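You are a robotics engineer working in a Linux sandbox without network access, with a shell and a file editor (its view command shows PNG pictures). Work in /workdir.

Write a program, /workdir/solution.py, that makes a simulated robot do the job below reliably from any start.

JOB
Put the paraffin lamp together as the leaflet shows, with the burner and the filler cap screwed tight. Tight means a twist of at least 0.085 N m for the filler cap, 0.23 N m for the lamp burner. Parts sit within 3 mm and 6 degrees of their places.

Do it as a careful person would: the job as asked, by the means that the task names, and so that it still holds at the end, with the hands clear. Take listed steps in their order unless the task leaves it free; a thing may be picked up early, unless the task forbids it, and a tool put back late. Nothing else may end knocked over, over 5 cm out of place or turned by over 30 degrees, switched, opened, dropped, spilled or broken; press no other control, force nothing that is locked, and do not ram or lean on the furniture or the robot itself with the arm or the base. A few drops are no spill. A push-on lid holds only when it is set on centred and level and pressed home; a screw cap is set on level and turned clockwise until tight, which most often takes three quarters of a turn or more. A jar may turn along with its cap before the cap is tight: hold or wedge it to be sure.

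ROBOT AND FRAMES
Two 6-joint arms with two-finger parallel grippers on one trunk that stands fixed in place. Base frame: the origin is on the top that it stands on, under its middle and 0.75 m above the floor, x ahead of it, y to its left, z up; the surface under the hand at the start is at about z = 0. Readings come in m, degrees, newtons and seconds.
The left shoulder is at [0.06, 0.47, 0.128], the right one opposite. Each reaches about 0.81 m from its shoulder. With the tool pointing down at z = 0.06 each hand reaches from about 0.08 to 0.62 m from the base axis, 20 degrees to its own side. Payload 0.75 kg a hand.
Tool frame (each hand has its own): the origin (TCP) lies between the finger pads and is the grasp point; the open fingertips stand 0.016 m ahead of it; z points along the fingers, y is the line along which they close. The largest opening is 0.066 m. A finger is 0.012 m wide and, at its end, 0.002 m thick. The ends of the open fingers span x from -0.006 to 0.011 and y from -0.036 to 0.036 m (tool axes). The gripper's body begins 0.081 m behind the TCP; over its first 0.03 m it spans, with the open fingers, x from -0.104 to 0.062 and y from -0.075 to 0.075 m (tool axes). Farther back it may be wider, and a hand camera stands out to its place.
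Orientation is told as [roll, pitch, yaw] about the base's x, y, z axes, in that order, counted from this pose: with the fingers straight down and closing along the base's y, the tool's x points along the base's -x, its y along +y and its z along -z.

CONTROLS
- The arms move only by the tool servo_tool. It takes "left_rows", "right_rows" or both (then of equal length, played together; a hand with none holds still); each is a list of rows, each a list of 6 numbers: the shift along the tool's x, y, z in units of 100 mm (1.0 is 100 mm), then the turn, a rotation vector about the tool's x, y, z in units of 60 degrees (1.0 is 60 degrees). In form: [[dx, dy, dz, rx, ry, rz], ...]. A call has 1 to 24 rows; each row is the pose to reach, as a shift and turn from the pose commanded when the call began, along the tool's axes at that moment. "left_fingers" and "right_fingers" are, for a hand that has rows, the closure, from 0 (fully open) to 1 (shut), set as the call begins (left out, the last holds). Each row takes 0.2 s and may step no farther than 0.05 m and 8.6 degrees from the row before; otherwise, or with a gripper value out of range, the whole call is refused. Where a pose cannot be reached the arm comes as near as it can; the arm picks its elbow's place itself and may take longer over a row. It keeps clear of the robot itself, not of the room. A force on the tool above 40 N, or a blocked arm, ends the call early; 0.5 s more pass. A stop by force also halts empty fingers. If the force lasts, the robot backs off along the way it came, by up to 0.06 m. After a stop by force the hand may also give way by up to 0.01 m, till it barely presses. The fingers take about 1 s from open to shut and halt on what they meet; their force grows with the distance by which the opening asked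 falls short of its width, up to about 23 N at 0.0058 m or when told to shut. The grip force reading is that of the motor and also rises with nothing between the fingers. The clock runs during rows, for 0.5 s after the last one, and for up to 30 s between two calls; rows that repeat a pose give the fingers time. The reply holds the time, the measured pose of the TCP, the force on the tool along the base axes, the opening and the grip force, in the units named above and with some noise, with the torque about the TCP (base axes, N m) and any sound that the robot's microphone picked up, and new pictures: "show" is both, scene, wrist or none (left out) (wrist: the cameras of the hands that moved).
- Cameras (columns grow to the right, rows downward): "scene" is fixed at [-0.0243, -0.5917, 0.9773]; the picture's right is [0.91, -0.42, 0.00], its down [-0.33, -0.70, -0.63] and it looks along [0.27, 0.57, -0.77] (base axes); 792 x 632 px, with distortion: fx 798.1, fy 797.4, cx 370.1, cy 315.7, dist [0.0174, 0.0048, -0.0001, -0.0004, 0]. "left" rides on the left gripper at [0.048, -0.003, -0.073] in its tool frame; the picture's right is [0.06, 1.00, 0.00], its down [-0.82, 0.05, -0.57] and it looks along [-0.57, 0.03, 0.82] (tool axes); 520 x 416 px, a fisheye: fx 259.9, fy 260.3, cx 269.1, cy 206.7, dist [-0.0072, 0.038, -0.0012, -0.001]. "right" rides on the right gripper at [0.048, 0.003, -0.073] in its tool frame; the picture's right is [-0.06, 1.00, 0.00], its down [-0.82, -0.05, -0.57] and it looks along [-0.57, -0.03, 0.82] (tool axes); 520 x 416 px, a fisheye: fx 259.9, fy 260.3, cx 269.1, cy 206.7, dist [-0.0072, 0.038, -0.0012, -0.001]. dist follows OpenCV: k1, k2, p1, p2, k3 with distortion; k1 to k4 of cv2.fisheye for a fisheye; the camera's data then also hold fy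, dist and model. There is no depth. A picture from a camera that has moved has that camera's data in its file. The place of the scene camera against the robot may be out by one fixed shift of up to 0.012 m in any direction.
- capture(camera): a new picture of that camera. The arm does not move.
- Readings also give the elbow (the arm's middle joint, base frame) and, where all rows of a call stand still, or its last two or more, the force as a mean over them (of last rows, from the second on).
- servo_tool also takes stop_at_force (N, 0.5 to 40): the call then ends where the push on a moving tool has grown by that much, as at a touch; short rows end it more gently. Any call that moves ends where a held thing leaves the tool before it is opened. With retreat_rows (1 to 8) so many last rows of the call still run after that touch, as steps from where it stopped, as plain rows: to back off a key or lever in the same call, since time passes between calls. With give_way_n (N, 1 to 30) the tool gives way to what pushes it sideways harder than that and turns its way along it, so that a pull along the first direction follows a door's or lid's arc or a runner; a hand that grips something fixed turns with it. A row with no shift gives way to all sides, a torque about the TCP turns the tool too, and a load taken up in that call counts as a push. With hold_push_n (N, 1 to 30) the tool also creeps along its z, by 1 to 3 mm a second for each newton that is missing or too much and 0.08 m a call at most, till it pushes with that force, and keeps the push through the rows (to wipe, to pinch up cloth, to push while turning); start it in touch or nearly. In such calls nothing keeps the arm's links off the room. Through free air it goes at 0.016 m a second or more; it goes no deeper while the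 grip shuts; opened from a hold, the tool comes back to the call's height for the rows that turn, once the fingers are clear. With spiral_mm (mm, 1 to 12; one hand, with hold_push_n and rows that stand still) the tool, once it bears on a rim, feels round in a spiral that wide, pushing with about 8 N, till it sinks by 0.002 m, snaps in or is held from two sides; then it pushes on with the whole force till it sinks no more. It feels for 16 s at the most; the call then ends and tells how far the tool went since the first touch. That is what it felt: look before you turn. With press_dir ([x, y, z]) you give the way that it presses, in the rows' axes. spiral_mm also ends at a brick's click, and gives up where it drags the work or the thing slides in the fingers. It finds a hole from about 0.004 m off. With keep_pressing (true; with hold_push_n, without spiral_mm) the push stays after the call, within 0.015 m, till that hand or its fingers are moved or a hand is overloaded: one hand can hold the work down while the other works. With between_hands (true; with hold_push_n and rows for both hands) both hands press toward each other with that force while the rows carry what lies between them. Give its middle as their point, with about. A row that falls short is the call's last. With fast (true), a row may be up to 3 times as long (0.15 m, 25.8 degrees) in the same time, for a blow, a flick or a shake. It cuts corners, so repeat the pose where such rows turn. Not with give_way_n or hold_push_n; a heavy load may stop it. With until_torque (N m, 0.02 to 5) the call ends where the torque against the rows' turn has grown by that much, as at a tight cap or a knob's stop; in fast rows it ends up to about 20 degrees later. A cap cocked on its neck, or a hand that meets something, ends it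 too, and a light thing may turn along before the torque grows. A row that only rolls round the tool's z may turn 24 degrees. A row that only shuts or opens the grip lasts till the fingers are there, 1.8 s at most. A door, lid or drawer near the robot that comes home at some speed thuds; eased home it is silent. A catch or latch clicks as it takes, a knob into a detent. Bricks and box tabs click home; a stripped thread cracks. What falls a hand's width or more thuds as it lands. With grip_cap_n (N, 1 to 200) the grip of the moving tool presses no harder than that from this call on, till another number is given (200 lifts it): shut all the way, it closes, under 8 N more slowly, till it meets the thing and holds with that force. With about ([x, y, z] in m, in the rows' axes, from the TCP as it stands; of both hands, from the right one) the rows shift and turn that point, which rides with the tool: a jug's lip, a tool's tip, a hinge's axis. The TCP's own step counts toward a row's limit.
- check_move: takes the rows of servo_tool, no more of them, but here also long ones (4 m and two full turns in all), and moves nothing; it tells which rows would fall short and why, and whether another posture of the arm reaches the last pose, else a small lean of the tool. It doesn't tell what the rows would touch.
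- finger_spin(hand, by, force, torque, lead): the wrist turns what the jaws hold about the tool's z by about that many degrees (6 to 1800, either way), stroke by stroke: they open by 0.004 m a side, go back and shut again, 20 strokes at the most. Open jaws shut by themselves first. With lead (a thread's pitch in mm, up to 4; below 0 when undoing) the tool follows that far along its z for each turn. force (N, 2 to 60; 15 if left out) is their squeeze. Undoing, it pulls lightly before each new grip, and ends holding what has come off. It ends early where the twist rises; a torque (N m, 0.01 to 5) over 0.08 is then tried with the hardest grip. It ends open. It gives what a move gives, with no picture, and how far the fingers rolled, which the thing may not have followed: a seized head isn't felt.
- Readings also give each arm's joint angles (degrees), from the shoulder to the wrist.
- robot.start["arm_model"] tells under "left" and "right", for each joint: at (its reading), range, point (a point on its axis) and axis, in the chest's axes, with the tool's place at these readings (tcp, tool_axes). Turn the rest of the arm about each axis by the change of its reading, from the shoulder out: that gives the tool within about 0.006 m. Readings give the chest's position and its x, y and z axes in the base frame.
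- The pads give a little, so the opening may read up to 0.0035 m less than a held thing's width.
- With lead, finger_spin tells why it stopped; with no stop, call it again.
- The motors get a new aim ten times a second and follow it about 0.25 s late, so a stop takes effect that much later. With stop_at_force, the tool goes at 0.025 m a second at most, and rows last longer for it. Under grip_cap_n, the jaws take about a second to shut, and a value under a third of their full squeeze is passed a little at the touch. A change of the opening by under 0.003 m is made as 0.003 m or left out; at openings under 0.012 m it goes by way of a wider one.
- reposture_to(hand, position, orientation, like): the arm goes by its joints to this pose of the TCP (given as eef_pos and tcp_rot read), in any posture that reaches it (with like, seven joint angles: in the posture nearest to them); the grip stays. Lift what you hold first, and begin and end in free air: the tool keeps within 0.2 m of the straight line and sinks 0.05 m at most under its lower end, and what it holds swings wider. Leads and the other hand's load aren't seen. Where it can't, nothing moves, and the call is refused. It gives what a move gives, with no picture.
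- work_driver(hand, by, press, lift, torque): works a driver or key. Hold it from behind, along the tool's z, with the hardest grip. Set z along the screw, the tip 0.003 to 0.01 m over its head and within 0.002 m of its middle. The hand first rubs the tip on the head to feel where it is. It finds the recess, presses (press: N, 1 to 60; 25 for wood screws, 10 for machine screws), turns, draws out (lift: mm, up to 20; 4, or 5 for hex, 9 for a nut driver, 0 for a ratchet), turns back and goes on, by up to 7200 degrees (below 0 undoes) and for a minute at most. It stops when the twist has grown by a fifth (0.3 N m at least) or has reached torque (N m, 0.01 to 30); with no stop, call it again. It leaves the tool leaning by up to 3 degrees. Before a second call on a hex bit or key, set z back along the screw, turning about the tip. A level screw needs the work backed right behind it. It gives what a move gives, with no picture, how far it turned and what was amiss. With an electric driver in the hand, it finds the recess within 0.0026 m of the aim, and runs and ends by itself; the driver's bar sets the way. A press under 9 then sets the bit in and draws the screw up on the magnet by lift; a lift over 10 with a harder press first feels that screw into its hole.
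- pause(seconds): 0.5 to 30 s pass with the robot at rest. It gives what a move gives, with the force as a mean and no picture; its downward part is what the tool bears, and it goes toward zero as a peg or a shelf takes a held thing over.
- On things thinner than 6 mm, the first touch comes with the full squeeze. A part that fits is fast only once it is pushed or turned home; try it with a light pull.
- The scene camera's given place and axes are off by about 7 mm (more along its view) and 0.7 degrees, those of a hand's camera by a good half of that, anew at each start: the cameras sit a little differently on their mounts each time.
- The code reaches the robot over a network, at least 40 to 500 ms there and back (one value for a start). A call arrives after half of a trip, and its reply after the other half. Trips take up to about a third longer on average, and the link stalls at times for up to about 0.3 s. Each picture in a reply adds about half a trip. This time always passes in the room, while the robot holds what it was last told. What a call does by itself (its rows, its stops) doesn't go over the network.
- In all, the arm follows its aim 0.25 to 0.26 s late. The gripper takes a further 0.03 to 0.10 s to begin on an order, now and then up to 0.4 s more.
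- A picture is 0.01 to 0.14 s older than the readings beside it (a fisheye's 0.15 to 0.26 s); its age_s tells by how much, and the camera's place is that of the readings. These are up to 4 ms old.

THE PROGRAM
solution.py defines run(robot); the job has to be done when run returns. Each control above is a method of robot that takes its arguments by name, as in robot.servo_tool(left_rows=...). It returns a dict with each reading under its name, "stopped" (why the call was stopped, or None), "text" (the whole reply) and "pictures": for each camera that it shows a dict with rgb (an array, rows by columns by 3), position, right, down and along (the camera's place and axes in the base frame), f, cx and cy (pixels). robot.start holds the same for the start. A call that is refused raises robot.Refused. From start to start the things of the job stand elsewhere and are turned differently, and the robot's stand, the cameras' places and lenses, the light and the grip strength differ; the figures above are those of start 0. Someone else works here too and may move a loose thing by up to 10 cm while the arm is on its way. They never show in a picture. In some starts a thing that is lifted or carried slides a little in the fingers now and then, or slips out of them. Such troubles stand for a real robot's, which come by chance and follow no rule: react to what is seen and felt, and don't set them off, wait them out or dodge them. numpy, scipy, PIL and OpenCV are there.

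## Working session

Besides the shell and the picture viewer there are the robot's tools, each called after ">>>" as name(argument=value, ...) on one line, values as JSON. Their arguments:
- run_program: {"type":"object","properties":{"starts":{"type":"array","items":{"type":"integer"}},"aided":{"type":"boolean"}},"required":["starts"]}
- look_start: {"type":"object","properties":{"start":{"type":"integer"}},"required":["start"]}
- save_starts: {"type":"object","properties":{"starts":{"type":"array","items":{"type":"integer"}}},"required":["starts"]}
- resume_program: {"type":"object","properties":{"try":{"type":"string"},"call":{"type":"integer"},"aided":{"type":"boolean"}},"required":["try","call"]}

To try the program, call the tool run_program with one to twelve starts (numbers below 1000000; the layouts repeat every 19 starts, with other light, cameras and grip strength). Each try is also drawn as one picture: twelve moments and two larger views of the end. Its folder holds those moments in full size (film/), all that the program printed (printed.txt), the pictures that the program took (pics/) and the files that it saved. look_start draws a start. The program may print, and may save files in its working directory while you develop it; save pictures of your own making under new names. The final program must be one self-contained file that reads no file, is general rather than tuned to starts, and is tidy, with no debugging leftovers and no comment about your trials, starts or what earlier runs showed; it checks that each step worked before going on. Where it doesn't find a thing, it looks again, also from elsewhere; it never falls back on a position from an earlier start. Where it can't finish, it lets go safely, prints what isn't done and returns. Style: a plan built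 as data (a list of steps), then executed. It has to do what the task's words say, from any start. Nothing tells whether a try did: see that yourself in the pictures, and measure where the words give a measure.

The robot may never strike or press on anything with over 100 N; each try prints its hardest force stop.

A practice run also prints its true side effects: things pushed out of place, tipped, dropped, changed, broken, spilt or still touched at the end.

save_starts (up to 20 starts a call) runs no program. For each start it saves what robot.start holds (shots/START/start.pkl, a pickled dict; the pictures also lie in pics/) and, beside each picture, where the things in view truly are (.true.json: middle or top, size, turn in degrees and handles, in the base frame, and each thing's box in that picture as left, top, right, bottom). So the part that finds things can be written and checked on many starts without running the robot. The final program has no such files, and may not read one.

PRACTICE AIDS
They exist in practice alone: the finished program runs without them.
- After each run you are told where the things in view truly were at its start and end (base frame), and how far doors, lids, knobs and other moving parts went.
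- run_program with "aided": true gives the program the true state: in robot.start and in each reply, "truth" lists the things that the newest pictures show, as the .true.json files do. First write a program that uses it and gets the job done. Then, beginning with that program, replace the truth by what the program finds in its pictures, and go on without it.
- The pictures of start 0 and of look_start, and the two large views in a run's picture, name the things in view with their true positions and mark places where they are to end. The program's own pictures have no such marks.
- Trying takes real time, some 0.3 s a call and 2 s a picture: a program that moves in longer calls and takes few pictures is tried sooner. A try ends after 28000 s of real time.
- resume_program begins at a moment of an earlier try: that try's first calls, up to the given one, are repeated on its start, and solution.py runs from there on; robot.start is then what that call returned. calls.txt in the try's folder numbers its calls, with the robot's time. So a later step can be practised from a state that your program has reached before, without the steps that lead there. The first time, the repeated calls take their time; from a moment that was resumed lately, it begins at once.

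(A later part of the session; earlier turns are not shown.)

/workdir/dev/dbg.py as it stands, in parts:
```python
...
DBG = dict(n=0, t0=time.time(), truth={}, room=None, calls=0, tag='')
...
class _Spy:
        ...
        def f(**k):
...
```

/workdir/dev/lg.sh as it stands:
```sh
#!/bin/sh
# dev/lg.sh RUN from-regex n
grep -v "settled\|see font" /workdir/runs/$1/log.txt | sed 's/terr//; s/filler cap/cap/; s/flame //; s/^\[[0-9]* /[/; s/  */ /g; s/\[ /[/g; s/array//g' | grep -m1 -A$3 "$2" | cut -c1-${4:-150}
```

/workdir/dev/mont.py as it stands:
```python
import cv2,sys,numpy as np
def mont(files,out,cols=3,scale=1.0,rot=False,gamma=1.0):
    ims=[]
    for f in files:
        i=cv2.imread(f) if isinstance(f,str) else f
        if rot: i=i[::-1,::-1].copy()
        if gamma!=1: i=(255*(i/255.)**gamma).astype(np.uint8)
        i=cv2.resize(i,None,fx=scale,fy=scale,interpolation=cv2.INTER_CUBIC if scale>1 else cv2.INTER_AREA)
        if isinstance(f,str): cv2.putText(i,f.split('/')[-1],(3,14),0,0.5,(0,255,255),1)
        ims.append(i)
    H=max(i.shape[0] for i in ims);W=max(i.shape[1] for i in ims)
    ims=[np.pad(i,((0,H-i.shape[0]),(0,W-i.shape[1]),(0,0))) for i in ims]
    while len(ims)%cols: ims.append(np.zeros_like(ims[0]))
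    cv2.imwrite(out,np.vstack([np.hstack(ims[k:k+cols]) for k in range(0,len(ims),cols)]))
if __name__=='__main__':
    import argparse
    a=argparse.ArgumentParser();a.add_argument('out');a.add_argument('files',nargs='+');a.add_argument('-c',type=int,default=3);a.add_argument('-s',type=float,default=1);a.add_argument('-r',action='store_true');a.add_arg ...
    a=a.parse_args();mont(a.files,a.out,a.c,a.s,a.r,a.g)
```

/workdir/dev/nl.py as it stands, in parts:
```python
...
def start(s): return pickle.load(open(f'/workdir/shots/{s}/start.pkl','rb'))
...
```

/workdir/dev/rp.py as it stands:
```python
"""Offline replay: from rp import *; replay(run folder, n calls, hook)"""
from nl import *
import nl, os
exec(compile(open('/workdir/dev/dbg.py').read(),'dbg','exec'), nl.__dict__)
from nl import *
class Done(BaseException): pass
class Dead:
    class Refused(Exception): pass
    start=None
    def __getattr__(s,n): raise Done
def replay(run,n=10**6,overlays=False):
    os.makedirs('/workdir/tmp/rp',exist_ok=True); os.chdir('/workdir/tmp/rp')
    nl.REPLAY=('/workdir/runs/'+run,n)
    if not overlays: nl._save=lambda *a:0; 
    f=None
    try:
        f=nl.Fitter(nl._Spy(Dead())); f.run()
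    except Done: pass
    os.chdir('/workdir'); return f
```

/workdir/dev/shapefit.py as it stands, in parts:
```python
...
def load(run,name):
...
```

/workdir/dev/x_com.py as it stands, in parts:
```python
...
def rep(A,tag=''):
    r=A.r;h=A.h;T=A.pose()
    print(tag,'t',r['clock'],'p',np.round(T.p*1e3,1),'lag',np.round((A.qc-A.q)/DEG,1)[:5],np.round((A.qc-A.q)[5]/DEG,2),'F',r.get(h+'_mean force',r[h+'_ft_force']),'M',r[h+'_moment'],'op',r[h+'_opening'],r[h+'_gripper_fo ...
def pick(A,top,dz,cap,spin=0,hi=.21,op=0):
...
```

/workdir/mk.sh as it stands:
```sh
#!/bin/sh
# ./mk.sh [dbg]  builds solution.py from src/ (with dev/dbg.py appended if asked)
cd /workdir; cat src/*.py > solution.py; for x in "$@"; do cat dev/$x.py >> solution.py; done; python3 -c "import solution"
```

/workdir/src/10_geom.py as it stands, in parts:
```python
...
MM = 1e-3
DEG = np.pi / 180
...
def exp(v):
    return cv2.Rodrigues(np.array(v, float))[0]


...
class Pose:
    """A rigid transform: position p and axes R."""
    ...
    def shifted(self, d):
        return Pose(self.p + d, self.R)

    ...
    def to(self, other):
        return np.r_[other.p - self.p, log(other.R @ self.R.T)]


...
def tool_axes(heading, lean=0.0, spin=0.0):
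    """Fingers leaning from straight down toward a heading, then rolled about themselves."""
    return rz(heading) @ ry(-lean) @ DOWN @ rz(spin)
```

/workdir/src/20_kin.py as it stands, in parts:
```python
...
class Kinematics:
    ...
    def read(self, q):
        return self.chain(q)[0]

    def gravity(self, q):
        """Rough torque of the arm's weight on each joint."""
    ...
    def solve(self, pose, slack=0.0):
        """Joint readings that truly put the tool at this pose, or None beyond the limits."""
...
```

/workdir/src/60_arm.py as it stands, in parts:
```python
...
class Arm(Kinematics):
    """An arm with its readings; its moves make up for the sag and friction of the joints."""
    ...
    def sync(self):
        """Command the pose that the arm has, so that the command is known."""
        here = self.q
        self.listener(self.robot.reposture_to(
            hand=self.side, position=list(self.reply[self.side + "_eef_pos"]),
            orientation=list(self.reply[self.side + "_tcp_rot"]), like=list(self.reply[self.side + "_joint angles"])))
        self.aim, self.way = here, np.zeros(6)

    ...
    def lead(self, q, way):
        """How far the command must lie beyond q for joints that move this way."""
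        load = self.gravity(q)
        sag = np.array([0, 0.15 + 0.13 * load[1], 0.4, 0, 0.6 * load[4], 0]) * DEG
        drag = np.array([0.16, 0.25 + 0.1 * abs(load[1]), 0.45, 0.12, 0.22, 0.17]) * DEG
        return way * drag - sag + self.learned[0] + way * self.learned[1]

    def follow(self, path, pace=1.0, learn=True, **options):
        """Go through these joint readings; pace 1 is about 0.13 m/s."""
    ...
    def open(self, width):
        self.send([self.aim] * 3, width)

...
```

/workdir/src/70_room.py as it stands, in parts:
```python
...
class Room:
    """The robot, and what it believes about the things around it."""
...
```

View /workdir/runs/021_start1/film.png

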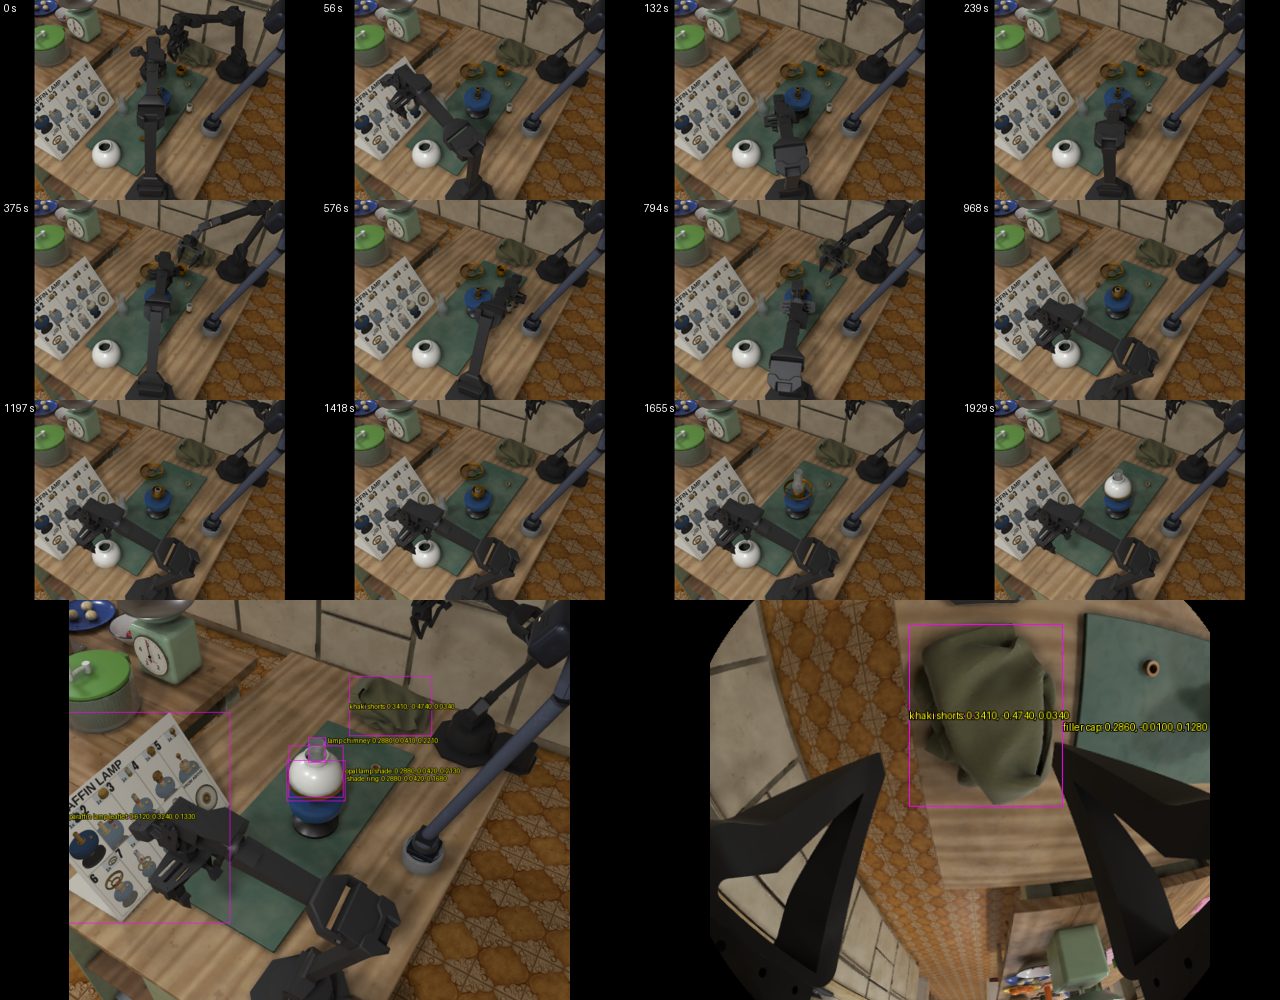

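```bash
cd /workdir && dev/lg.sh 021_start1 "c635 " 14; dev/lg.sh 021_start1 "plan shade$" 45;  grep "settled" runs/021_start1/log.txt | sed -n '/c48[0-9]/,/c580/p' | head -14
```

```text
[c635 1307s] route right 4
[c638 1323s] WATCH (([-186. , -124.8, 50.8]), ([90.4, 0.2, 102.8, -40.3, 55.7, 71.9])) own [-42. 52.2 115. ]
[c640 1323s] see spreader #73 sup 0.63 moved [-1.3 2.2 -2.2] 2.8 [-1.7 0.7 3. ] tilt 3/2 yaw 88.0
[c643 1329s] see spreader #74 sup 0.64 moved [-0.1 0.2 0.2] 0.1 [-1.6 0.9 2.5] tilt 1/0 yaw 88.0
[c643 1329s] misfit at 35 [0.8 -2.3 0.7] [-0.6 0.6]
[c651 1339s] see spreader #75 sup 0.58 moved [-0.2 0. 0.1] 0.2 [-2. 1.6 3.2] tilt 0/0 yaw 88.0
[c651 1339s] misfit at 24 [0.8 0.4 0.4] [-0.1 -0.8]
[c657 1347s] see spreader #76 sup 0.62 moved [-0. -0. -0.1] 0.1 [-1.2 1.7 3. ] tilt 0/0 yaw 88.0
[c657 1347s] misfit at 13 [0.1 4.1 0.2] [-0. -0.1]
[c661 1352s] see spreader #77 sup 0.67 moved [0.1 -0.2 0.1] 0.3 [-1.9 1.2 2.7] tilt 1/1 yaw 88.0
[c661 1352s] misfit at 35 [1.7 0.9 0.7] [1.6 0.5]
[c669 1362s] see spreader #78 sup 0.64 moved [-0.1 0.1 0. ] 0.3 [-1.7 1.1 3. ] tilt 0/0 yaw 88.0
[c669 1362s] misfit at 24 [1.8 2.1 0.3] [-1.7 0.6]
[c677 1371s] see spreader #79 sup 0.69 moved [0.1 -0. -0.1] 0.1 [-1.6 0.8 2.8] tilt 0/1 yaw 88.0
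[c677 1371s] misfit at 13 [0.4 1.9 0.3] [-0.1 -0.3]
[c813 1655s] plan shade
[c813 1655s] CARRY shade left grip z 70 beta 34 direct 1.0 to seat q [2.8 -22.7 146.8 33.5 29.4 -54.1] [64.2 2. 89. -4.1 54.7 7.8]
[c816 1662s] see shade #100 sup 0.85 moved [-0.5 0.7 1.5] 0.5 [0.3 2.6 2.2] tilt 0/0 yaw 160.0
[c819 1671s] see shade #101 sup 0.84 moved [0. 0.3 0. ] 0.1 [0.3 3. 2.3] tilt 0/0 yaw 160.0
[c822 1679s] shut left 58.5 32.8
[c824 1683s] see shade #102 sup 0.73 moved [-0.4 0.6 -0. ] 0.2 [0.6 2.2 2.2] tilt 1/1 yaw 160.0
[c824 1683s] route left 5
[c825 1683s] STOPPED servo_tool stopped in row 8 (left hand): the held thing left the tool; the commanded pose is now the measured one
shade: the left arm stopped: stopped in row 8 (left hand): the held thing left the tool; the commanded pose is now the measured one
[c826 1690s] LET GO
[c851 1761s] LOCATED board [319.7 41.9 0.1] [8.5 6.9 7. 8.7 9.2 9.4 8.6 9. 9.5 8.7 8.9 -10. 8.2 8.2 8. 8.6 8.3 8.5 9.2 9.2 9.5] mem 592
 leaflet [613.1 326.7 133.4] [1.4 1.7 0.4] tilt 1/0 yaw -89.0
 font [286.2 42.9 154. ] [-1.3 0.1 2.7] tilt 0/0 yaw -92.0
 shade [369. 368.5 52.8] [1.3 1.6 0.8] tilt 0/0 yaw 160.0
[c852 1761s] plan shade
[c852 1761s] CARRY shade left grip z 70 beta 34 direct 1.0 to seat q [30.4 -16. 141.2 -36.8 29.8 63. ] [63.8 2.1 88.6 -3.4 54.9 6.9]
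[c855 1779s] see shade #104 sup 0.84 moved [-1.1 -0.8 1. ] 0.5 [0.5 0.6 1.9] tilt 0/0 yaw 160.0
[c858 1787s] see shade #105 sup 0.81 moved [-0. 0.2 0.1] 0.1 [0.5 0.7 1.9] tilt 0/0 yaw 160.0
[c862 1796s] shut left 57.4 32.9
[c864 1800s] see shade #106 sup 0.72 moved [1. 0.2 0.2] 0.4 [-0.3 0.8 2.6] tilt 0/0 yaw 160.0
[c864 1800s] route left 5
[c869 1825s] WATCH (([-65.9, -182.8, 45.7]), ([62.2, -8.7, 103.5, 9.4, 42.9, -13.4])) own [-49.8 72.8 184.5]
[c871 1825s] see shade #107 sup 0.62 moved [0.1 -0.8 0.5] 0.2 [-2.6 0.3 3.8] tilt 1/0 yaw 97.0
[c874 1830s] see shade #108 sup 0.61 moved [-0.1 0.1 -0.1] 0.1 [-3.1 -0.3 4. ] tilt 1/1 yaw 97.0
[c874 1830s] misfit at 130 [2.1 -4.6 0.8] [1. 1.8]
[c881 1838s] see shade #109 sup 0.62 moved [-0. -0.3 0.2] 0.2 [-2. -0.3 2.8] tilt 0/0 yaw 97.0
[c881 1838s] misfit at 130 [0.3 2.4 0.4] [-0.2 -0.1]
[c890 1853s] see shade #110 sup 0.62 moved [-0.4 -0.1 -0. ] 0.1 [-2.4 0.1 3.6] tilt 0/0 yaw 97.0
[c890 1853s] misfit at 62 [2.7 -1.7 0.2] [-2.5 0.9]
[c897 1861s] see shade #111 sup 0.62 moved [-0. -0.1 0.1] 0.1 [-2.4 -0.1 3.2] tilt 0/0 yaw 98.0
[c897 1861s] misfit at 62 [3.9 -3.1 0.4] [-3.4 -2. ]
[c902 1866s] see shade #112 sup 0.62 moved [-0.2 -0. 0.2] 0.0 [-2.6 -0.3 3.3] tilt 0/0 yaw 98.0
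[c902 1866s] misfit at 62 [0.2 0. 0. ] [0.2 -0. ]
[c910 1878s] see shade #113 sup 0.60 moved [0.1 -0.4 -0.2] 0.2 [-2.4 0.4 2.9] tilt 1/1 yaw 97.0
[c910 1878s] misfit at 14 [2.4 -0.5 0.7] [-1.6 1.7]
[c917 1886s] see shade #114 sup 0.62 moved [-0. -0.1 0.1] 0.1 [-2.6 0.1 3.5] tilt 1/0 yaw 97.0
[c917 1886s] misfit at 14 [1.1 0.2 0.2] [-0.7 0.8]
[c925 1896s] see shade #115 sup 0.58 moved [-0. 0. -0.1] 0.1 [-2.1 1. 2.7] tilt 1/1 yaw 97.0
[c925 1896s] misfit at 0 [0.8 1.4 0.5] [-0.4 0.7]
[c931 1905s] see shade #116 sup 0.60 moved [-0.8 0.3 -1.3] 1.1 [-1.6 0.7 3.1] tilt 0/0 yaw 97.0
[c931 1905s] misfit at 0 [0.9 0.9 0.4] [-0.6 0.6]
[c931 1905s] JOINED shade ([0.288, 0.042, 0.213], 0, 97.0) ([0.288, 0.042, 0.095], 0, -92.0)
[c931 1905s] LET GO
[c933 1908s] route left 6
The lamp is put together.
```

View /workdir/runs/021_start1/ov/056_flame_spreader.jpg

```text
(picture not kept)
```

```bash
cd /workdir && cat > dev/moves.py <<'E'
from rp import *
run=sys.argv[1]; out=[]
old=nl.Arm.send
def send(s,aims,width=None,**o):
    q,a0=s.q,s.aim
    import inspect; st=[f.function for f in inspect.stack()[1:7]]
    old(s,aims,width,**o)
    out.append(dict(side=s.side,q0=q,a0=a0,aims=np.array(aims),q=s.q,G=s.gravity(s.q),held=s.held and s.held.name,st=st,call=nl.DBG['calls'],learned=s.learned.copy(),F=s.reply[s.side+'_ft_force']))
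nl.Arm.send=send
so=sys.stdout; sys.stdout=open('/dev/null','w'); replay(run); sys.stdout=so
pickle.dump(out,open(f'/workdir/tmp/moves_{run}.pkl','wb')); print(len(out))
E
export OMP_NUM_THREADS=1; (python3 dev/moves.py 021_start1 &  python3 dev/moves.py 021_start0; python3 dev/moves.py 021_start6; wait)
cat > dev/t34.py <<'E'
from nl import *
for run in sys.argv[1:]:
    M=pickle.load(open(f'tmp/moves_{run}.pkl','rb'))
    for side in ('left','right'):
        m=[x for x in M if x['side']==side and 'follow' in x['st']]
        print(run,side,len(m))
        for j in range(6):
            rows=[(x['aims'][-1][j]-x['q'][j],x['q'][j]-x['q0'][j],x['aims'][-1][j]-x['aims'][max(-6,-len(x['aims']))][j],x['G'][j]) for x in m]
            e,d,da,G=np.array(rows).T; e,d,da=e/DEG,d/DEG,da/DEG
            s=''
            for lo,hi in ((-99,-3),(-3,-.6),(-.6,-.05),(.05,.6),(.6,3),(3,99)):
                k=(d>lo)&(d<hi)&(np.sign(da)==np.sign(d)); s+=' %5.2f±%.2f(%2d)'%(np.median(e[k]),np.std(e[k]),k.sum()) if k.sum()>1 else ' '*15
            k=abs(d)<.02; print(j,s,'still',np.percentile(e[k],[2,98]) if k.any() else '',k.sum())
E
python3 dev/t34.py 021_start0 021_start1 021_start6
```

```text
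419
596
465
021_start0 left 180
0  -0.13±0.13(11)                -0.10±0.12(22)  0.10±0.07(27)  0.21±0.09( 3)  0.10±0.22(10) still [-0.25  0.3 ] 31
1  -0.95±0.43(14) -2.17±0.51(16) -2.34±0.18(23) -0.26±0.13(12) -0.22±0.17( 6) -0.04±0.26(19) still [-2.72  0.06] 16
2  -0.76±0.18(22) -0.90±0.28( 7) -0.69±0.13( 3)  0.24±0.29(16)  0.16±0.26(16)  0.17±0.19(32) still [-0.84  0.52] 10
3  -0.04±0.18( 5)  0.12±0.12( 8)  0.01±0.11(27)  0.18±0.16(22)  0.18±0.18( 5)  0.20±0.40( 5) still [-0.27  0.39] 41
4  -0.50±0.25(27) -0.40±0.23(18) -0.51±0.29(13)  0.12±0.17( 4)  0.13±0.26(10)  0.11±0.17(26) still [-0.79  0.33] 9
5   0.05±0.24(10) -0.06±0.18( 3) -0.12±0.12(21)  0.15±0.20(17) -0.16±0.09( 2)  0.09±0.25( 9) still [-0.34  0.33] 39
021_start0 right 74
0  -0.22±0.14(12) -0.19±0.02( 4) -0.15±0.05( 5)  0.05±0.07( 7)                 0.13±0.07( 9) still [-0.29  0.27] 12
1  -1.28±0.62(15) -2.61±0.13( 4) -2.57±0.09( 6) -0.31±0.07( 2)                -0.06±0.14(13) still [-2.65 -0.2 ] 7
2  -0.81±0.15(11) -0.99±0.20( 7) -1.07±0.17( 2)                -0.20±0.15(12)  0.13±0.18(12) still [-0.95 -0.1 ] 3
3  -0.10±0.22(10)                -0.05±0.20(12) -0.04±0.11( 8)                 0.31±0.20( 9) still [-0.28  0.43] 4
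4  -0.17±0.25(10) -0.20±0.15( 9) -0.11±0.01( 2) -0.06±0.21( 2)  0.14±0.19( 6)  0.19±0.14(12) still [-0.43 -0.43] 1
5  -0.12±0.21(10) -0.04±0.15( 3) -0.16±0.06( 5) -0.03±0.13( 8)                 0.13±0.18(10) still [-0.36  0.16] 4
021_start1 left 248
0  -0.18±0.21(26) -0.21±0.14( 2) -0.06±0.12(24)  0.11±0.09(32)  0.25±0.20( 5)  0.17±0.14(14) still [-0.2   0.33] 40
1  -1.17±0.42(23) -2.57±0.30(20) -2.57±0.19(26) -0.28±0.14( 8) -0.22±0.13( 4) -0.13±0.31(37) still [-2.77 -0.05] 22
2  -0.65±0.33(36) -0.75±0.26( 9) -0.70±0.18( 6)  0.04±0.23(10)  0.01±0.34(27) -0.00±0.28(34) still [-1.13  0.18] 12
3  -0.12±0.17(20)  0.10±0.26( 6) -0.01±0.12(29)  0.05±0.14(26) -0.11±0.08( 5)  0.16±0.21(19) still [-0.27  0.29] 32
4  -0.21±0.31(33) -0.31±0.31(29) -0.42±0.17( 9) -0.12±0.23( 3)  0.05±0.18(17)  0.14±0.25(31) still [-0.71  0.63] 15
5  -0.14±0.25(28)  0.03±0.14( 4) -0.05±0.13(12)  0.08±0.21(27) -0.26±0.41( 4)  0.07±0.21(16) still [-0.49  0.5 ] 39
021_start1 right 171
0  -0.14±0.22(23)                -0.11±0.13(15)  0.11±0.05(15)  0.12±0.05( 2)  0.10±0.10(16) still [-0.23  0.26] 35
1  -1.10±0.49(17) -2.55±0.51(11) -2.61±0.21(24) -0.32±0.24(11) -0.43±0.21( 6) -0.12±0.20(27) still [-2.83 -0.12] 12
2  -0.79±0.30(30) -0.82±0.26(14) -1.01±0.13( 5)  0.30±0.27(15)  0.15±0.35(22) -0.07±0.34(19) still [-0.05  0.27] 3
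3  -0.25±0.18(16) -0.04±0.26( 4) -0.11±0.15(16)  0.08±0.16(19)  0.06±0.38( 5)  0.18±0.26(17) still [-0.46  0.3 ] 21
4  -0.25±0.29(23) -0.35±0.36(20) -0.41±0.27(12)  0.09±0.33( 4)  0.11±0.20(21)  0.33±0.26(23) still [-0.52  0.8 ] 6
5  -0.03±0.27(24)                -0.14±0.14(16)  0.02±0.13(14)  0.08±0.29( 2)  0.10±0.27(14) still [-0.35  0.27] 23
021_start6 left 158
0  -0.20±0.23(11)                -0.10±0.08(20)  0.10±0.07(16)  0.13±0.02( 2)  0.08±0.20(11) still [-0.27  0.33] 26
1  -1.11±0.45(12) -2.61±0.43(17) -2.74±0.17(14) -0.35±0.27( 8)  0.04±0.24( 4) -0.18±0.28(17) still [-3.01 -0.27] 12
2  -0.78±0.34(17) -0.75±0.10( 4) -0.64±0.17( 2)  0.23±0.24( 7)  0.29±0.38(19)  0.12±0.22(23) still [-0.86 -0.47] 6
3  -0.15±0.19( 7) -0.05±0.12( 6)  0.08±0.20(16)  0.00±0.13(14) -0.02±0.25( 6)  0.33±0.24( 8) still [-0.39  0.39] 19
4  -0.35±0.21(20) -0.41±0.35(15) -0.27±0.19( 8) -0.04±0.05( 4)  0.15±0.15( 6)  0.18±0.24(21) still [-0.36  0.24] 5
5  -0.12±0.26(14)  0.36±0.11( 3) -0.04±0.18(16)  0.09±0.18(13)  0.09±0.07( 4)  0.02±0.18( 9) still [-0.39  0.49] 16
021_start6 right 124
0  -0.16±0.13(14)                -0.17±0.06(19)  0.09±0.07(17)                 0.07±0.10( 9) still [-0.29  0.17] 23
1  -1.15±0.57(14) -2.75±0.17(13) -2.59±0.62(18) -0.20±0.08( 7) -0.17±0.03( 3) -0.10±0.14(21) still [-2.78 -0.1 ] 6
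2  -0.95±0.30(21) -0.90±0.18( 9) -0.71±0.26( 5) -0.19±0.23( 4) -0.11±0.26(22) -0.05±0.20(15) still [-1.33  0.13] 5
3  -0.01±0.13(11)  0.06±0.17( 4) -0.10±0.20(13)  0.09±0.13(17)  0.10±0.02( 3)  0.31±0.20( 7) still [-0.47  0.24] 15
4  -0.22±0.21(22) -0.24±0.32(17) -0.09±0.14( 6)                 0.19±0.14(10)  0.30±0.27(21) still [-0.37  0.58] 3
5  -0.18±0.26(11) -0.16±0.19( 5) -0.12±0.17(15)  0.05±0.20(22)  0.02±0.16( 3)  0.10±0.22(11) still [-0.34  0.1 ] 9
```

```bash
cd /workdir && cat > dev/t35.py <<'E'
from nl import *
D={j:[] for j in range(6)}
for run in sys.argv[1:]:
    M=pickle.load(open(f'tmp/moves_{run}.pkl','rb'))
    for side in ('left','right'):
        m=[x for x in M if x['side']==side]
        for j in range(6):
            last=None
            for x in m:
                d=(x['q'][j]-x['q0'][j])/DEG; big=np.abs(x['q']-x['q0']).max()/DEG
                if 'follow' not in x['st'] or big>12: last=None; continue
                if abs(d)<.04: continue
                w=np.sign(d); G=x['G']
                sag=np.array([0,.15+.13*G[1],.4,0,.6*G[4],0]); drag=np.array([.16,.25+.1*abs(G[1]),.45,.12,.22,.17])
                r=(x['aims'][-1][j]-x['q'][j])/DEG-(w*drag[j]-sag[j])
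                if last: D[j].append((r,w,last[0],last[1],big,abs(d),last[2]))
                last=(r,w,big)
for j in range(6):
    A=np.array(D[j]); s=''
    for same in (1,0):
        for lo,hi in ((0,1.2),(1.2,12)):
            k=((A[:,1]==A[:,3])==same)&(A[:,4]>lo)&(A[:,4]<hi); r,w,p=A[k,:3].T
            c=np.linalg.lstsq(np.c_[p,w,0*w+1],r,rcond=None)[0]; s+=' | n%3d sd %.2f g %.2f w %5.2f b %5.2f res %.2f'%(k.sum(),r.std(),*c,(r-np.c_[p,w,0*w+1]@c).std())
    print(j,s)
M=pickle.load(open(f'tmp/moves_021_start1.pkl','rb'))
for x in M:
    if 881<=x['call']<=903 and x['side']=='left': print(x['call'],x['st'][2],len(x['aims']),'dq',(x['q']-x['q0'])/DEG,'aim-q',(x['aims'][-1]-x['q'])/DEG)
E
python3 dev/t35.py 021_start0 021_start1 021_start6
```

```text
0  | n 99 sd 0.15 g 0.91 w -0.08 b -0.00 res 0.10 | n 48 sd 0.14 g -0.07 w -0.09 b -0.02 res 0.10 | n148 sd 0.11 g 0.28 w -0.06 b  0.01 res 0.10 | n 49 sd 0.10 g 0.09 w -0.07 b -0.00 res 0.08
1  | n208 sd 0.72 g 0.47 w -0.19 b -0.13 res 0.70 | n 73 sd 0.61 g -0.17 w  0.02 b -0.10 res 0.61 | n148 sd 0.69 g 0.10 w -0.15 b -0.22 res 0.68 | n 59 sd 0.48 g -0.03 w -0.02 b -0.17 res 0.48
2  | n198 sd 0.53 g 0.96 w -0.29 b -0.00 res 0.34 | n 75 sd 0.39 g 0.21 w -0.00 b  0.01 res 0.39 | n211 sd 0.43 g 0.41 w -0.36 b -0.03 res 0.34 | n 64 sd 0.39 g 0.07 w -0.07 b  0.12 res 0.39
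3  | n127 sd 0.24 g 0.73 w -0.15 b -0.03 res 0.16 | n 51 sd 0.21 g 0.15 w -0.15 b  0.05 res 0.15 | n205 sd 0.17 g 0.38 w -0.12 b  0.01 res 0.14 | n 54 sd 0.13 g 0.10 w -0.09 b  0.04 res 0.11
4  | n186 sd 0.35 g 0.81 w -0.22 b -0.01 res 0.23 | n 80 sd 0.33 g 0.35 w  0.02 b  0.06 res 0.31 | n218 sd 0.32 g 0.49 w -0.29 b  0.06 res 0.24 | n 59 sd 0.32 g 0.09 w  0.00 b -0.03 res 0.32
5  | n119 sd 0.30 g 0.78 w -0.13 b  0.04 res 0.21 | n 59 sd 0.25 g 0.21 w -0.15 b -0.04 res 0.19 | n191 sd 0.24 g 0.39 w -0.17 b -0.00 res 0.21 | n 50 sd 0.24 g 0.10 w -0.15 b  0.02 res 0.19
882 steer 2 dq [ 0.16  0.14  0.12 -0.11 -0.06  0.08] aim-q [ 0.04 -0.24 -0.12  0.05 -0.24 -0.05]
883 settle 2 dq [-0.39  0.33 -0.2   0.04  0.07 -0.32] aim-q [-0.05 -0.57 -0.29 -0.01 -0.31 -0.11]
884 settle 2 dq [ 0.47 -0.08 -0.19 -0.22  0.28  0.48] aim-q [-0.02 -2.75  0.28  0.21 -0.55 -0.21]
885 settle 2 dq [-0.05 -0.14  0.18  0.12 -0.15 -0.06] aim-q [-0.29 -2.71  0.29  0.23 -0.53 -0.38]
886 settle 2 dq [-0.1  -0.01 -0.04  0.    0.04 -0.  ] aim-q [-0.28 -2.72  0.41  0.29 -0.62 -0.49]
888 steer 32 dq [ -0.45  -5.6   21.54   0.19 -15.85   0.15] aim-q [ 0.14 -2.3  -0.44 -0.31 -0.2   0.37]
891 steer 6 dq [ 0.39 -0.06  0.05 -0.3  -0.26  0.18] aim-q [ 0.1  -0.11 -1.03 -0.11  0.04  0.09]
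892 settle 3 dq [ 0.07  0.18 -0.2  -0.04  0.03  0.07] aim-q [ 0.03 -0.29 -0.82 -0.07  0.01  0.02]
893 settle 2 dq [-0.03  0.19 -0.32 -0.    0.33 -0.12] aim-q [ 0.07 -0.36 -0.83 -0.14  0.    0.25]
894 settle 2 dq [-0.02  0.16 -0.33  0.02  0.18 -0.03] aim-q [ 0.12 -0.51 -0.63 -0.23 -0.07  0.47]
895 settle 2 dq [ 0.11 -0.58  1.07 -0.21  0.03  0.62] aim-q [ 0.05 -2.23 -0.62 -0.1  -0.11  0.06]
898 steer 5 dq [ 0.14  0.57 -1.01 -0.27  0.17  0.11] aim-q [-0.02 -0.49 -0.77 -0.02 -0.12  0.08]
899 settle 2 dq [-0.02 -0.1   0.03  0.13 -0.24  0.01] aim-q [-0.32 -2.34 -0.8   0.22 -0.34 -0.49]
900 settle 2 dq [-0.16  0.1  -0.14  0.12  0.23 -0.17] aim-q [-0.2  -0.49 -0.71  0.09 -0.1  -0.38]
903 steer 2 dq [-0.19 -0.02  0.48 -0.1   0.06 -0.18] aim-q [-0.03 -2.37 -0.43 -0.09 -0.17 -0.22]
```

```bash
cd /workdir && cat > dev/t36.py <<'E'
from nl import *
f=open('runs/021_start1/replies.pkl','rb'); S=pickle.load(f); L=[]
try:
    while True:
        n,k,r=pickle.load(f)
        for p in r.get('pictures',{}).values(): p.pop('rgb')
        L.append((n,k,r))
except EOFError: pass
for i in range(881,903):
    n,k,r=L[i]
    if n=='capture':
        if k['camera']=='right': p=r['pictures']['right']; print('   cam',np.array(p['position'])*1e3,p['right'],p['along'])
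    else: print(i,r['right_eef_pos'],r['right_tcp_rot'],r['right_joint angles'],r['right_elbow'])
print(L[881][2]['text'])
E
python3 dev/t36.py
```

```text
881 [0.2487, -0.0638, 0.2595] [0.5, -42.7, 71.0] [62.2, -8.4, 0.0, 103.7, 9.5, 42.9, -13.5] [0.0671, -0.4569, 0.434]
882 [0.2487, -0.0638, 0.2593] [0.5, -42.7, 71.0] [62.2, -8.4, 0.0, 103.7, 9.5, 42.9, -13.5] [0.0671, -0.4569, 0.434]
883 [0.2487, -0.0638, 0.2592] [0.5, -42.7, 71.0] [62.2, -8.4, 0.0, 103.7, 9.5, 42.9, -13.5] [0.0671, -0.4569, 0.434]
884 [0.2486, -0.0638, 0.2592] [0.5, -42.7, 71.0] [62.2, -8.4, 0.0, 103.7, 9.5, 42.8, -13.5] [0.0671, -0.4569, 0.434]
885 [0.2486, -0.0637, 0.2591] [0.5, -42.7, 71.0] [62.2, -8.4, 0.0, 103.7, 9.5, 42.8, -13.5] [0.0671, -0.4569, 0.434]
886 [0.2486, -0.0636, 0.2588] [0.5, -42.7, 71.0] [62.2, -8.3, 0.0, 103.7, 9.5, 42.8, -13.5] [0.067, -0.456, 0.434]
887 [0.2486, -0.0635, 0.2584] [0.5, -42.6, 71.0] [62.2, -8.3, 0.0, 103.7, 9.5, 42.8, -13.5] [0.0671, -0.4559, 0.4331]
   cam [ 220.  -142.8  279.9] [-0.93  0.36  0.05] [ 0.34  0.91 -0.21]
890 [0.2487, -0.0634, 0.2582] [0.5, -42.6, 71.0] [62.3, -8.3, 0.0, 103.7, 9.5, 42.8, -13.5] [0.0671, -0.4559, 0.4331]
891 [0.2487, -0.0634, 0.2581] [0.5, -42.6, 71.0] [62.3, -8.3, 0.0, 103.7, 9.5, 42.8, -13.5] [0.0671, -0.4559, 0.4331]
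892 [0.2487, -0.0634, 0.2581] [0.5, -42.6, 71.0] [62.3, -8.3, 0.0, 103.7, 9.5, 42.8, -13.5] [0.0671, -0.4559, 0.4331]
893 [0.2487, -0.0633, 0.258] [0.5, -42.6, 71.0] [62.3, -8.3, 0.0, 103.7, 9.5, 42.8, -13.5] [0.0671, -0.4559, 0.4331]
894 [0.2487, -0.0633, 0.2579] [0.6, -42.6, 71.0] [62.3, -8.3, 0.0, 103.7, 9.5, 42.8, -13.5] [0.0671, -0.4559, 0.4331]
   cam [ 220.  -142.7  279.5] [-0.93  0.36  0.05] [ 0.34  0.91 -0.21]
897 [0.2487, -0.0634, 0.2578] [0.6, -42.6, 71.0] [62.3, -8.2, 0.0, 103.7, 9.5, 42.8, -13.5] [0.0671, -0.4559, 0.4331]
898 [0.2487, -0.0634, 0.2577] [0.6, -42.6, 71.0] [62.3, -8.2, 0.0, 103.7, 9.5, 42.8, -13.5] [0.0671, -0.4559, 0.4331]
899 [0.2487, -0.0633, 0.2577] [0.6, -42.6, 71.0] [62.3, -8.2, 0.0, 103.7, 9.5, 42.8, -13.5] [0.0671, -0.4559, 0.4331]
   cam [ 220.1 -142.4  279.3] [-0.93  0.36  0.05] [ 0.34  0.91 -0.21]
902 [0.2487, -0.0633, 0.2576] [0.6, -42.5, 71.0] [62.3, -8.2, 0.0, 103.7, 9.5, 42.8, -13.5] [0.0681, -0.4561, 0.433]
clock: 1840.5
left_eef_pos: [0.2812, 0.0416, 0.3858]
left_tcp_rot: [-0.9, -34.1, -57.3]
left_ft_force: [0.7, -0.5, 3.3]
left_moment: [0.24, 0.13, -0.02]
left_opening: 0.0574
left_gripper_force: 32.5
left_joint angles: [63.9, 8.4, 0.0, 54.8, -2.8, 82.9, 5.8]
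left_elbow: [0.1049, 0.3779, 0.4159]
right_eef_pos: [0.2487, -0.0638, 0.2595]
right_tcp_rot: [0.5, -42.7, 71.0]
right_ft_force: [-0.2, -2.1, 0.2]
right_moment: [-0.04, 0.01, 0.04]
right_opening: 0.0661
right_gripper_force: 0.1
right_joint angles: [62.2, -8.4, 0.0, 103.7, 9.5, 42.9, -13.5]
right_elbow: [0.0671, -0.4569, 0.434]
left joints allow a turn about the tool's z of: [180.0, -170.0]
chest position: [0.0, 0.0, 0.1281]
chest axes: [[1.0, 0.0, 0.0], [0.0, 1.0, 0.0], [0.0, 0.0, 1.0]]
```

```bash
cd /workdir && cat > dev/x_fine.py <<'E'


import pickle
def run(robot):
    room = Room(robot); arm = room.arms[0]; arm.sync(); rng = np.random.default_rng(1); out = []
    for base in (Pose([0.29, 0.09, 0.29], tool_axes(-60 * DEG, 11 * DEG)), Pose([0.29, 0.09, 0.30], tool_axes(-60 * DEG, 34 * DEG))):
        arm.follow([arm.solve(base)])
        for i in range(100):
            n = (1, 3, 6, 12)[i // 5 % 4]
            q = arm.solve(base.shifted(rng.normal(0, 1.2 * MM, 3)))
            moves = np.abs(q - arm.q) > 0.03 * DEG
            arm.way = np.where(moves, np.sign(q - arm.q), arm.way); arm.learned[:] = 0
            aim, a0, q0 = q + arm.lead(q, arm.way), arm.aim, arm.q
            arm.send([*np.linspace(a0, aim, n + 1)[1:], aim])
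            out.append(dict(n=n, a0=a0, q0=q0, aim=aim, q=arm.q, goal=q, way=arm.way, miss=arm.read(q).to(arm.read(arm.q))))
    pickle.dump(out, open('fine.pkl', 'wb'))
E
./mk.sh x_fine
```

```text
(no output)
```

>>> run_program(starts=[1], aided=true)

```text
start 1: the program ran to its end; ended at 426 s after 203 calls; force stops 0; side effects: none; picture: runs/022_start1/film.png
truly, at the start (base frame, m): round wick middle [0.146, -0.045, 0.027], turned -167.0 degrees; flame spreader middle [0.48, -0.053, 0.018], turned 56.0 degrees; shade ring middle [0.465, -0.179, 0.026], turned 178.0 degrees; lamp chimney middle [0.432, 0.154, 0.079], turned -156.0 degrees; opal lamp shade middle [0.348, 0.399, 0.052], turned 161.0 degrees; filler cap middle [0.254, 0.237, 0.019], turned 165.0 degrees; lamp burner middle [0.313, -0.266, 0.037], turned -163.0 degrees; lamp font middle [0.29, 0.04, 0.095], turned -90.0 degrees; lamp board middle [0.32, 0.04, 0.012], turned -90.0 degrees; khaki shorts middle [0.341, -0.474, 0.034], its own corners (two of the hem, then the upper outer ends) [[0.351, -0.428, 0.001], [0.222, -0.437, 0.001], [0.223, -0.541, 0.006], [0.371, -0.567, 0.002]], the middle of its top edge [0.265, -0.494, 0.001], 18% lying open; paraffin lamp leaflet middle [0.612, 0.324, 0.133], turned -89.0 degrees
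truly, at the end (base frame, m): round wick middle [0.146, -0.045, 0.027], turned -167.0 degrees; flame spreader middle [0.48, -0.053, 0.018], turned 56.0 degrees; shade ring middle [0.465, -0.179, 0.026], turned 178.0 degrees; lamp chimney middle [0.432, 0.154, 0.079], turned -156.0 degrees; opal lamp shade middle [0.348, 0.399, 0.052], turned 161.0 degrees; filler cap middle [0.254, 0.237, 0.019], turned 165.0 degrees; lamp burner middle [0.313, -0.266, 0.037], turned -163.0 degrees; lamp font middle [0.29, 0.04, 0.095], turned -90.0 degrees; lamp board middle [0.32, 0.04, 0.012], turned -90.0 degrees; paraffin lamp leaflet middle [0.612, 0.324, 0.133], turned -89.0 degrees; khaki shorts middle [0.341, -0.474, 0.034], its own corners (two of the hem, then the upper outer ends) [[0.351, -0.428, 0.001], [0.222, -0.437, 0.001], [0.223, -0.541, 0.006], [0.371, -0.567, 0.002]], the middle of its top edge [0.265, -0.494, 0.001], 18% lying open
```

```bash
cd /workdir && cat > dev/t37.py <<'E'
from nl import *
O=pickle.load(open('runs/022_start1/fine.pkl','rb'))
for n in (1,3,6,12):
    o=[x for x in O[2:] if x['n']==n]
    e=np.array([x['q']-x['goal'] for x in o])/DEG; w=np.array([x['way'] for x in o]); m=np.array([x['miss'][:3] for x in o])/MM
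    print(n,'over',(e*w).mean(0),'bias',e.mean(0),'sd',(e-w*(e*w).mean(0)-e.mean(0)).std(0),'miss',m.mean(0),m.std(0))
for j in (1,2,5):
  print(j)
  for x in O[30:42]+O[55:60]: print('  n%2d daim %5.2f want %5.2f dq %5.2f aim-q %5.2f'%(x['n'],*(np.array([x['aim']-x['a0'],x['goal']-x['q0'],x['q']-x['q0'],x['aim']-x['q']])[:,j]/DEG)))
E
python3 dev/t37.py
```

```text
1 over [-0.04 -0.15  0.01 -0.08 -0.04 -0.14] bias [ 0.02  0.05  0.03 -0.04 -0.05  0.04] sd [0.13 0.15 0.3  0.19 0.23 0.24] miss [ 0.08 -0.22 -0.52] [0.79 0.68 1.64]
3 over [-0.01 -0.13  0.1  -0.01  0.08  0.  ] bias [-0.01  0.13 -0.12 -0.03  0.06  0.03] sd [0.11 0.17 0.3  0.19 0.25 0.21] miss [ 0.43 -0.33 -0.31] [0.69 0.67 1.67]
6 over [-0.01 -0.13  0.11 -0.04  0.08 -0.01] bias [-0.01  0.13 -0.12  0.01  0.01 -0.06] sd [0.1  0.18 0.26 0.15 0.23 0.15] miss [ 0.36 -0.49 -0.24] [0.56 0.7  1.9 ]
12 over [ 0.01 -0.08  0.14 -0.    0.11 -0.02] bias [-0.04  0.08 -0.12  0.02  0.02 -0.03] sd [0.09 0.15 0.21 0.19 0.18 0.19] miss [ 0.4  -0.23  0.12] [0.72 0.65 1.73]
1
  n 6 daim  0.12 want -0.21 dq -0.14 aim-q -1.98
  n 6 daim -0.48 want -0.56 dq -0.62 aim-q -1.84
  n 6 daim  2.11 want  0.37 dq  0.47 aim-q -0.20
  n 6 daim  0.38 want  0.29 dq  0.52 aim-q -0.33
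  n 6 daim -2.15 want -0.58 dq  0.05 aim-q -2.53
  n12 daim  0.23 want -0.39 dq -0.14 aim-q -2.15
  n12 daim  0.07 want -0.17 dq -0.14 aim-q -1.94
  n12 daim -0.10 want -0.13 dq -0.05 aim-q -1.99
  n12 daim -0.17 want -0.25 dq -0.08 aim-q -2.08
  n12 daim  2.21 want  0.23 dq  0.05 aim-q  0.07
  n 1 daim  0.04 want  0.22 dq  0.28 aim-q -0.16
  n 1 daim -2.76 want -1.03 dq -0.45 aim-q -2.48
  n12 daim -2.06 want -0.25 dq -0.07 aim-q -2.08
  n12 daim  2.09 want  0.11 dq  0.21 aim-q -0.20
  n12 daim  0.09 want -0.01 dq  0.07 aim-q -0.18
  n12 daim -2.30 want -0.58 dq  0.04 aim-q -2.52
  n12 daim  0.24 want -0.38 dq -0.40 aim-q -1.88
2
  n 6 daim  0.85 want  0.31 dq  0.90 aim-q -0.54
  n 6 daim  1.19 want  0.60 dq  1.24 aim-q -0.58
  n 6 daim -1.52 want -1.26 dq -1.53 aim-q -0.58
  n 6 daim -1.08 want -0.81 dq -1.38 aim-q -0.27
  n 6 daim  1.30 want  0.98 dq  0.37 aim-q  0.66
  n12 daim  0.31 want  0.92 dq  0.68 aim-q  0.29
  n12 daim -1.20 want -0.06 dq -0.17 aim-q -0.74
  n12 daim -0.22 want -0.11 dq -0.55 aim-q -0.41
  n12 daim  1.51 want  1.05 dq  0.83 aim-q  0.27
  n12 daim -1.79 want -0.67 dq -1.02 aim-q -0.50
  n 1 daim  1.58 want  1.03 dq  0.84 aim-q  0.24
  n 1 daim  1.00 want  1.20 dq  0.66 aim-q  0.58
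  n12 daim  1.37 want  0.65 dq  0.35 aim-q  0.35
  n12 daim -1.24 want -0.04 dq -0.29 aim-q -0.60
  n12 daim  0.71 want  0.06 dq  0.29 aim-q -0.18
  n12 daim  0.87 want  0.65 dq  0.41 aim-q  0.29
  n12 daim -1.69 want -0.55 dq -0.77 aim-q -0.63
5
  n 6 daim -0.11 want -0.01 dq  0.09 aim-q  0.08
  n 6 daim  0.09 want -0.01 dq  0.07 aim-q  0.10
  n 6 daim  0.07 want -0.00 dq  0.05 aim-q  0.12
  n 6 daim -0.34 want -0.06 dq -0.09 aim-q -0.14
  n 6 daim -0.05 want -0.02 dq  0.03 aim-q -0.22
  n12 daim  0.06 want  0.01 dq -0.05 aim-q -0.11
  n12 daim -0.26 want -0.20 dq -0.12 aim-q -0.25
  n12 daim  0.57 want  0.16 dq  0.09 aim-q  0.23
  n12 daim -0.00 want  0.06 dq -0.00 aim-q  0.23
  n12 daim  0.03 want  0.09 dq -0.04 aim-q  0.30
  n 1 daim -0.11 want  0.02 dq -0.07 aim-q  0.26
  n 1 daim -0.56 want -0.13 dq -0.18 aim-q -0.12
  n12 daim -0.67 want -0.10 dq -0.41 aim-q  0.15
  n12 daim  0.70 want  0.67 dq  0.28 aim-q  0.57
  n12 daim -0.11 want  0.29 dq  0.49 aim-q -0.03
  n12 daim  0.18 want -0.02 dq  0.06 aim-q  0.09
  n12 daim -0.39 want -0.13 dq -0.07 aim-q -0.23
```

```bash
cd /workdir && cat > dev/t38.py <<'E'
from nl import *
M=pickle.load(open(f'tmp/moves_021_start0.pkl','rb'))
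print(np.array([(x['q']-x['q0'])/DEG for x in M if x['st'][0]=='open'])[:14])
print('roll');print(np.array([np.r_[(x['q']-x['q0'])[:5],(x['aims'][-1]-x['q'])[5]]/DEG for x in M if 'roll' in x['st']])[:18])
O=pickle.load(open('runs/022_start1/fine.pkl','rb'))
class R: start=start(1)
a=Arm(R,'left',None)
# joint 6 residual against everything
X=[];Y=[]
for x,p in zip(O[3:],O[2:]):
    d=(x['aim']-x['a0'])/DEG
    X.append(np.r_[d,x['way'],1]); Y.append((x['aim']-x['q'])/DEG)
X,Y=np.array(X),np.array(Y); c=np.linalg.lstsq(X,Y,rcond=None)[0]; print(c.T); r=Y-X@c; print(r.std(0)); print(np.corrcoef(r.T)); print([np.corrcoef(r[1:,j],r[:-1,j])[0,1].round(2) for j in range(6)])
E
python3 dev/t38.py
```

```text
[[ 0.01  0.02 -0.07 -0.    0.05  0.01]
 [ 0.   -0.   -0.02 -0.    0.02  0.  ]
 [ 0.01 -0.03  0.01 -0.02 -0.08  0.01]
 [ 0.01 -0.03 -0.01 -0.02 -0.06  0.01]
 [ 0.01 -0.01  0.02  0.   -0.01  0.01]
 [ 0.02 -0.06  0.09 -0.02 -0.13  0.02]
 [ 0.01 -0.04  0.07  0.   -0.03  0.02]
 [ 0.01 -0.01  0.02  0.   -0.01  0.01]
 [ 0.04  0.03 -0.03 -0.09  0.03  0.05]
 [ 0.01 -0.01  0.02 -0.   -0.01  0.01]
 [ 0.   -0.02  0.02 -0.02 -0.01  0.11]
 [-0.   -0.01  0.02 -0.02 -0.1   0.  ]
 [-0.03 -0.02  0.02  0.1  -0.01 -0.04]
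 [-0.01 -0.02  0.04 -0.   -0.03 -0.01]]
roll
[[ 0.07  0.07 -0.1  -0.02  0.09 -0.39]
 [ 0.02 -0.03  0.05  0.04  0.04 -0.41]
 [ 0.03  0.01  0.02  0.02  0.05 -0.33]
 [ 0.05 -0.05  0.12  0.07 -0.07 -0.68]
 [ 0.02 -0.01  0.01 -0.03  0.06 -0.6 ]
 [ 0.04  0.05 -0.1  -0.1   0.07  0.28]
 [ 0.02  0.07 -0.1  -0.01  0.11 -0.2 ]
 [ 0.   -0.01  0.05  0.04 -0.03 -0.1 ]
 [-0.03 -0.01  0.03  0.1  -0.02 -0.27]
 [ 0.03  0.08 -0.08 -0.02  0.09 -0.29]
 [ 0.02  0.    0.03 -0.06 -0.01 -0.22]
 [-0.01  0.01 -0.07 -0.    0.06  0.21]
 [ 0.01  0.05 -0.07  0.06  0.06 -0.58]
 [ 0.06  0.09 -0.15 -0.06  0.19 -0.44]
 [-0.   -0.04  0.1   0.07 -0.05 -0.44]
 [ 0.    0.03  0.    0.06  0.07 -0.54]
 [ 0.02  0.   -0.   -0.06  0.   -0.26]
 [ 0.04  0.04 -0.13 -0.1   0.11  0.16]]
[[ 0.06 -0.01 -0.03  0.06 -0.02  0.01  0.13 -0.    0.02 -0.06 -0.01 -0.    0.01]
 [-0.02  0.1   0.04 -0.04 -0.04 -0.    0.    0.85 -0.02  0.02  0.07 -0.01 -1.01]
 [-0.13 -0.13 -0.1  -0.23  0.03 -0.06  0.06  0.02  0.35  0.09 -0.05  0.05 -0.3 ]
 [ 0.17 -0.02 -0.02  0.03 -0.02 -0.09 -0.07  0.04  0.01  0.13  0.02  0.    0.02]
 [ 0.16  0.12  0.18  0.11  0.13 -0.03 -0.09 -0.02 -0.13 -0.11  0.1  -0.01 -0.23]
 [-0.37 -0.   -0.03 -0.01 -0.05  0.32  0.16 -0.02  0.01 -0.05 -0.    0.06 -0.  ]]
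[0.1  0.2  0.25 0.18 0.22 0.18]
[[ 1.   -0.01  0.13 -0.62 -0.1   0.69]
 [-0.01  1.   -0.39  0.22 -0.02 -0.12]
 [ 0.13 -0.39  1.   -0.04 -0.76  0.16]
 [-0.62  0.22 -0.04  1.   -0.13 -0.63]
 [-0.1  -0.02 -0.76 -0.13  1.   -0.03]
 [ 0.69 -0.12  0.16 -0.63 -0.03  1.  ]]
[np.float64(0.27), np.float64(0.5), np.float64(0.15), np.float64(0.34), np.float64(0.27), np.float64(0.45)]
```

```bash
cd /workdir && cat >> dev/t38.py <<'E'
print('----')
O2=O[3:]
rev=np.array([abs(x['aim']-x['a0'])[1]>1.5*DEG for x in O2]); n=np.array([x['n'] for x in O2])
C=[]
for x,rr in zip(O2,r):
    d=a.read(x['aim']).to(a.read(x['aim']-rr*DEG)); R=a.read(x['aim']).R; C.append(np.r_[d[:3]/MM,d[3:]/DEG])
C=np.array(C); print(C.std(0),C[rev].std(0),C[~rev].std(0)); 
for k in (1,3,6,12): print(k,C[n==k].std(0))
P=np.array([a.read(x['aim']).p for x in O2])/MM
for per in (.5,1,2,2.5,4,5):
    print(per,[abs(np.mean(C[:,i]*np.exp(2j*np.pi*P[:,i]/per))).round(2) for i in range(3)])
Q=np.array([x['aim'] for x in O2])/DEG
for per in (.088,.2,.35,.5,.7,1,1.4,2): print(per,[abs(np.mean(r[:,i]*np.exp(2j*np.pi*Q[:,i]/per))).round(2) for i in range(6)])
E
python3 dev/t38.py | sed -n '/----/,$p' | sed 's/np.float64//g'
```

```text
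----
[0.61 0.91 1.53 0.15 0.14 0.13] [0.62 0.96 1.43 0.14 0.14 0.14] [0.61 0.87 1.6  0.16 0.15 0.12]
1 [0.74 0.77 1.29 0.14 0.15 0.14]
3 [0.56 0.91 1.53 0.13 0.13 0.12]
6 [0.45 0.91 1.68 0.18 0.14 0.11]
12 [0.58 0.99 1.47 0.13 0.15 0.13]
0.5 [(0.02), (0.08), (0.13)]
1 [(0.03), (0.03), (0.1)]
2 [(0.03), (0.11), (0.16)]
2.5 [(0.0), (0.07), (0.06)]
4 [(0.01), (0.05), (0.09)]
5 [(0.03), (0.14), (0.21)]
0.088 [(0.01), (0.0), (0.02), (0.02), (0.0), (0.01)]
0.2 [(0.01), (0.02), (0.04), (0.01), (0.01), (0.01)]
0.35 [(0.0), (0.01), (0.01), (0.01), (0.01), (0.01)]
0.5 [(0.0), (0.02), (0.02), (0.03), (0.01), (0.0)]
0.7 [(0.01), (0.0), (0.01), (0.01), (0.02), (0.02)]
1 [(0.0), (0.06), (0.01), (0.03), (0.01), (0.01)]
1.4 [(0.0), (0.02), (0.02), (0.04), (0.02), (0.0)]
2 [(0.0), (0.08), (0.02), (0.04), (0.04), (0.0)]
```

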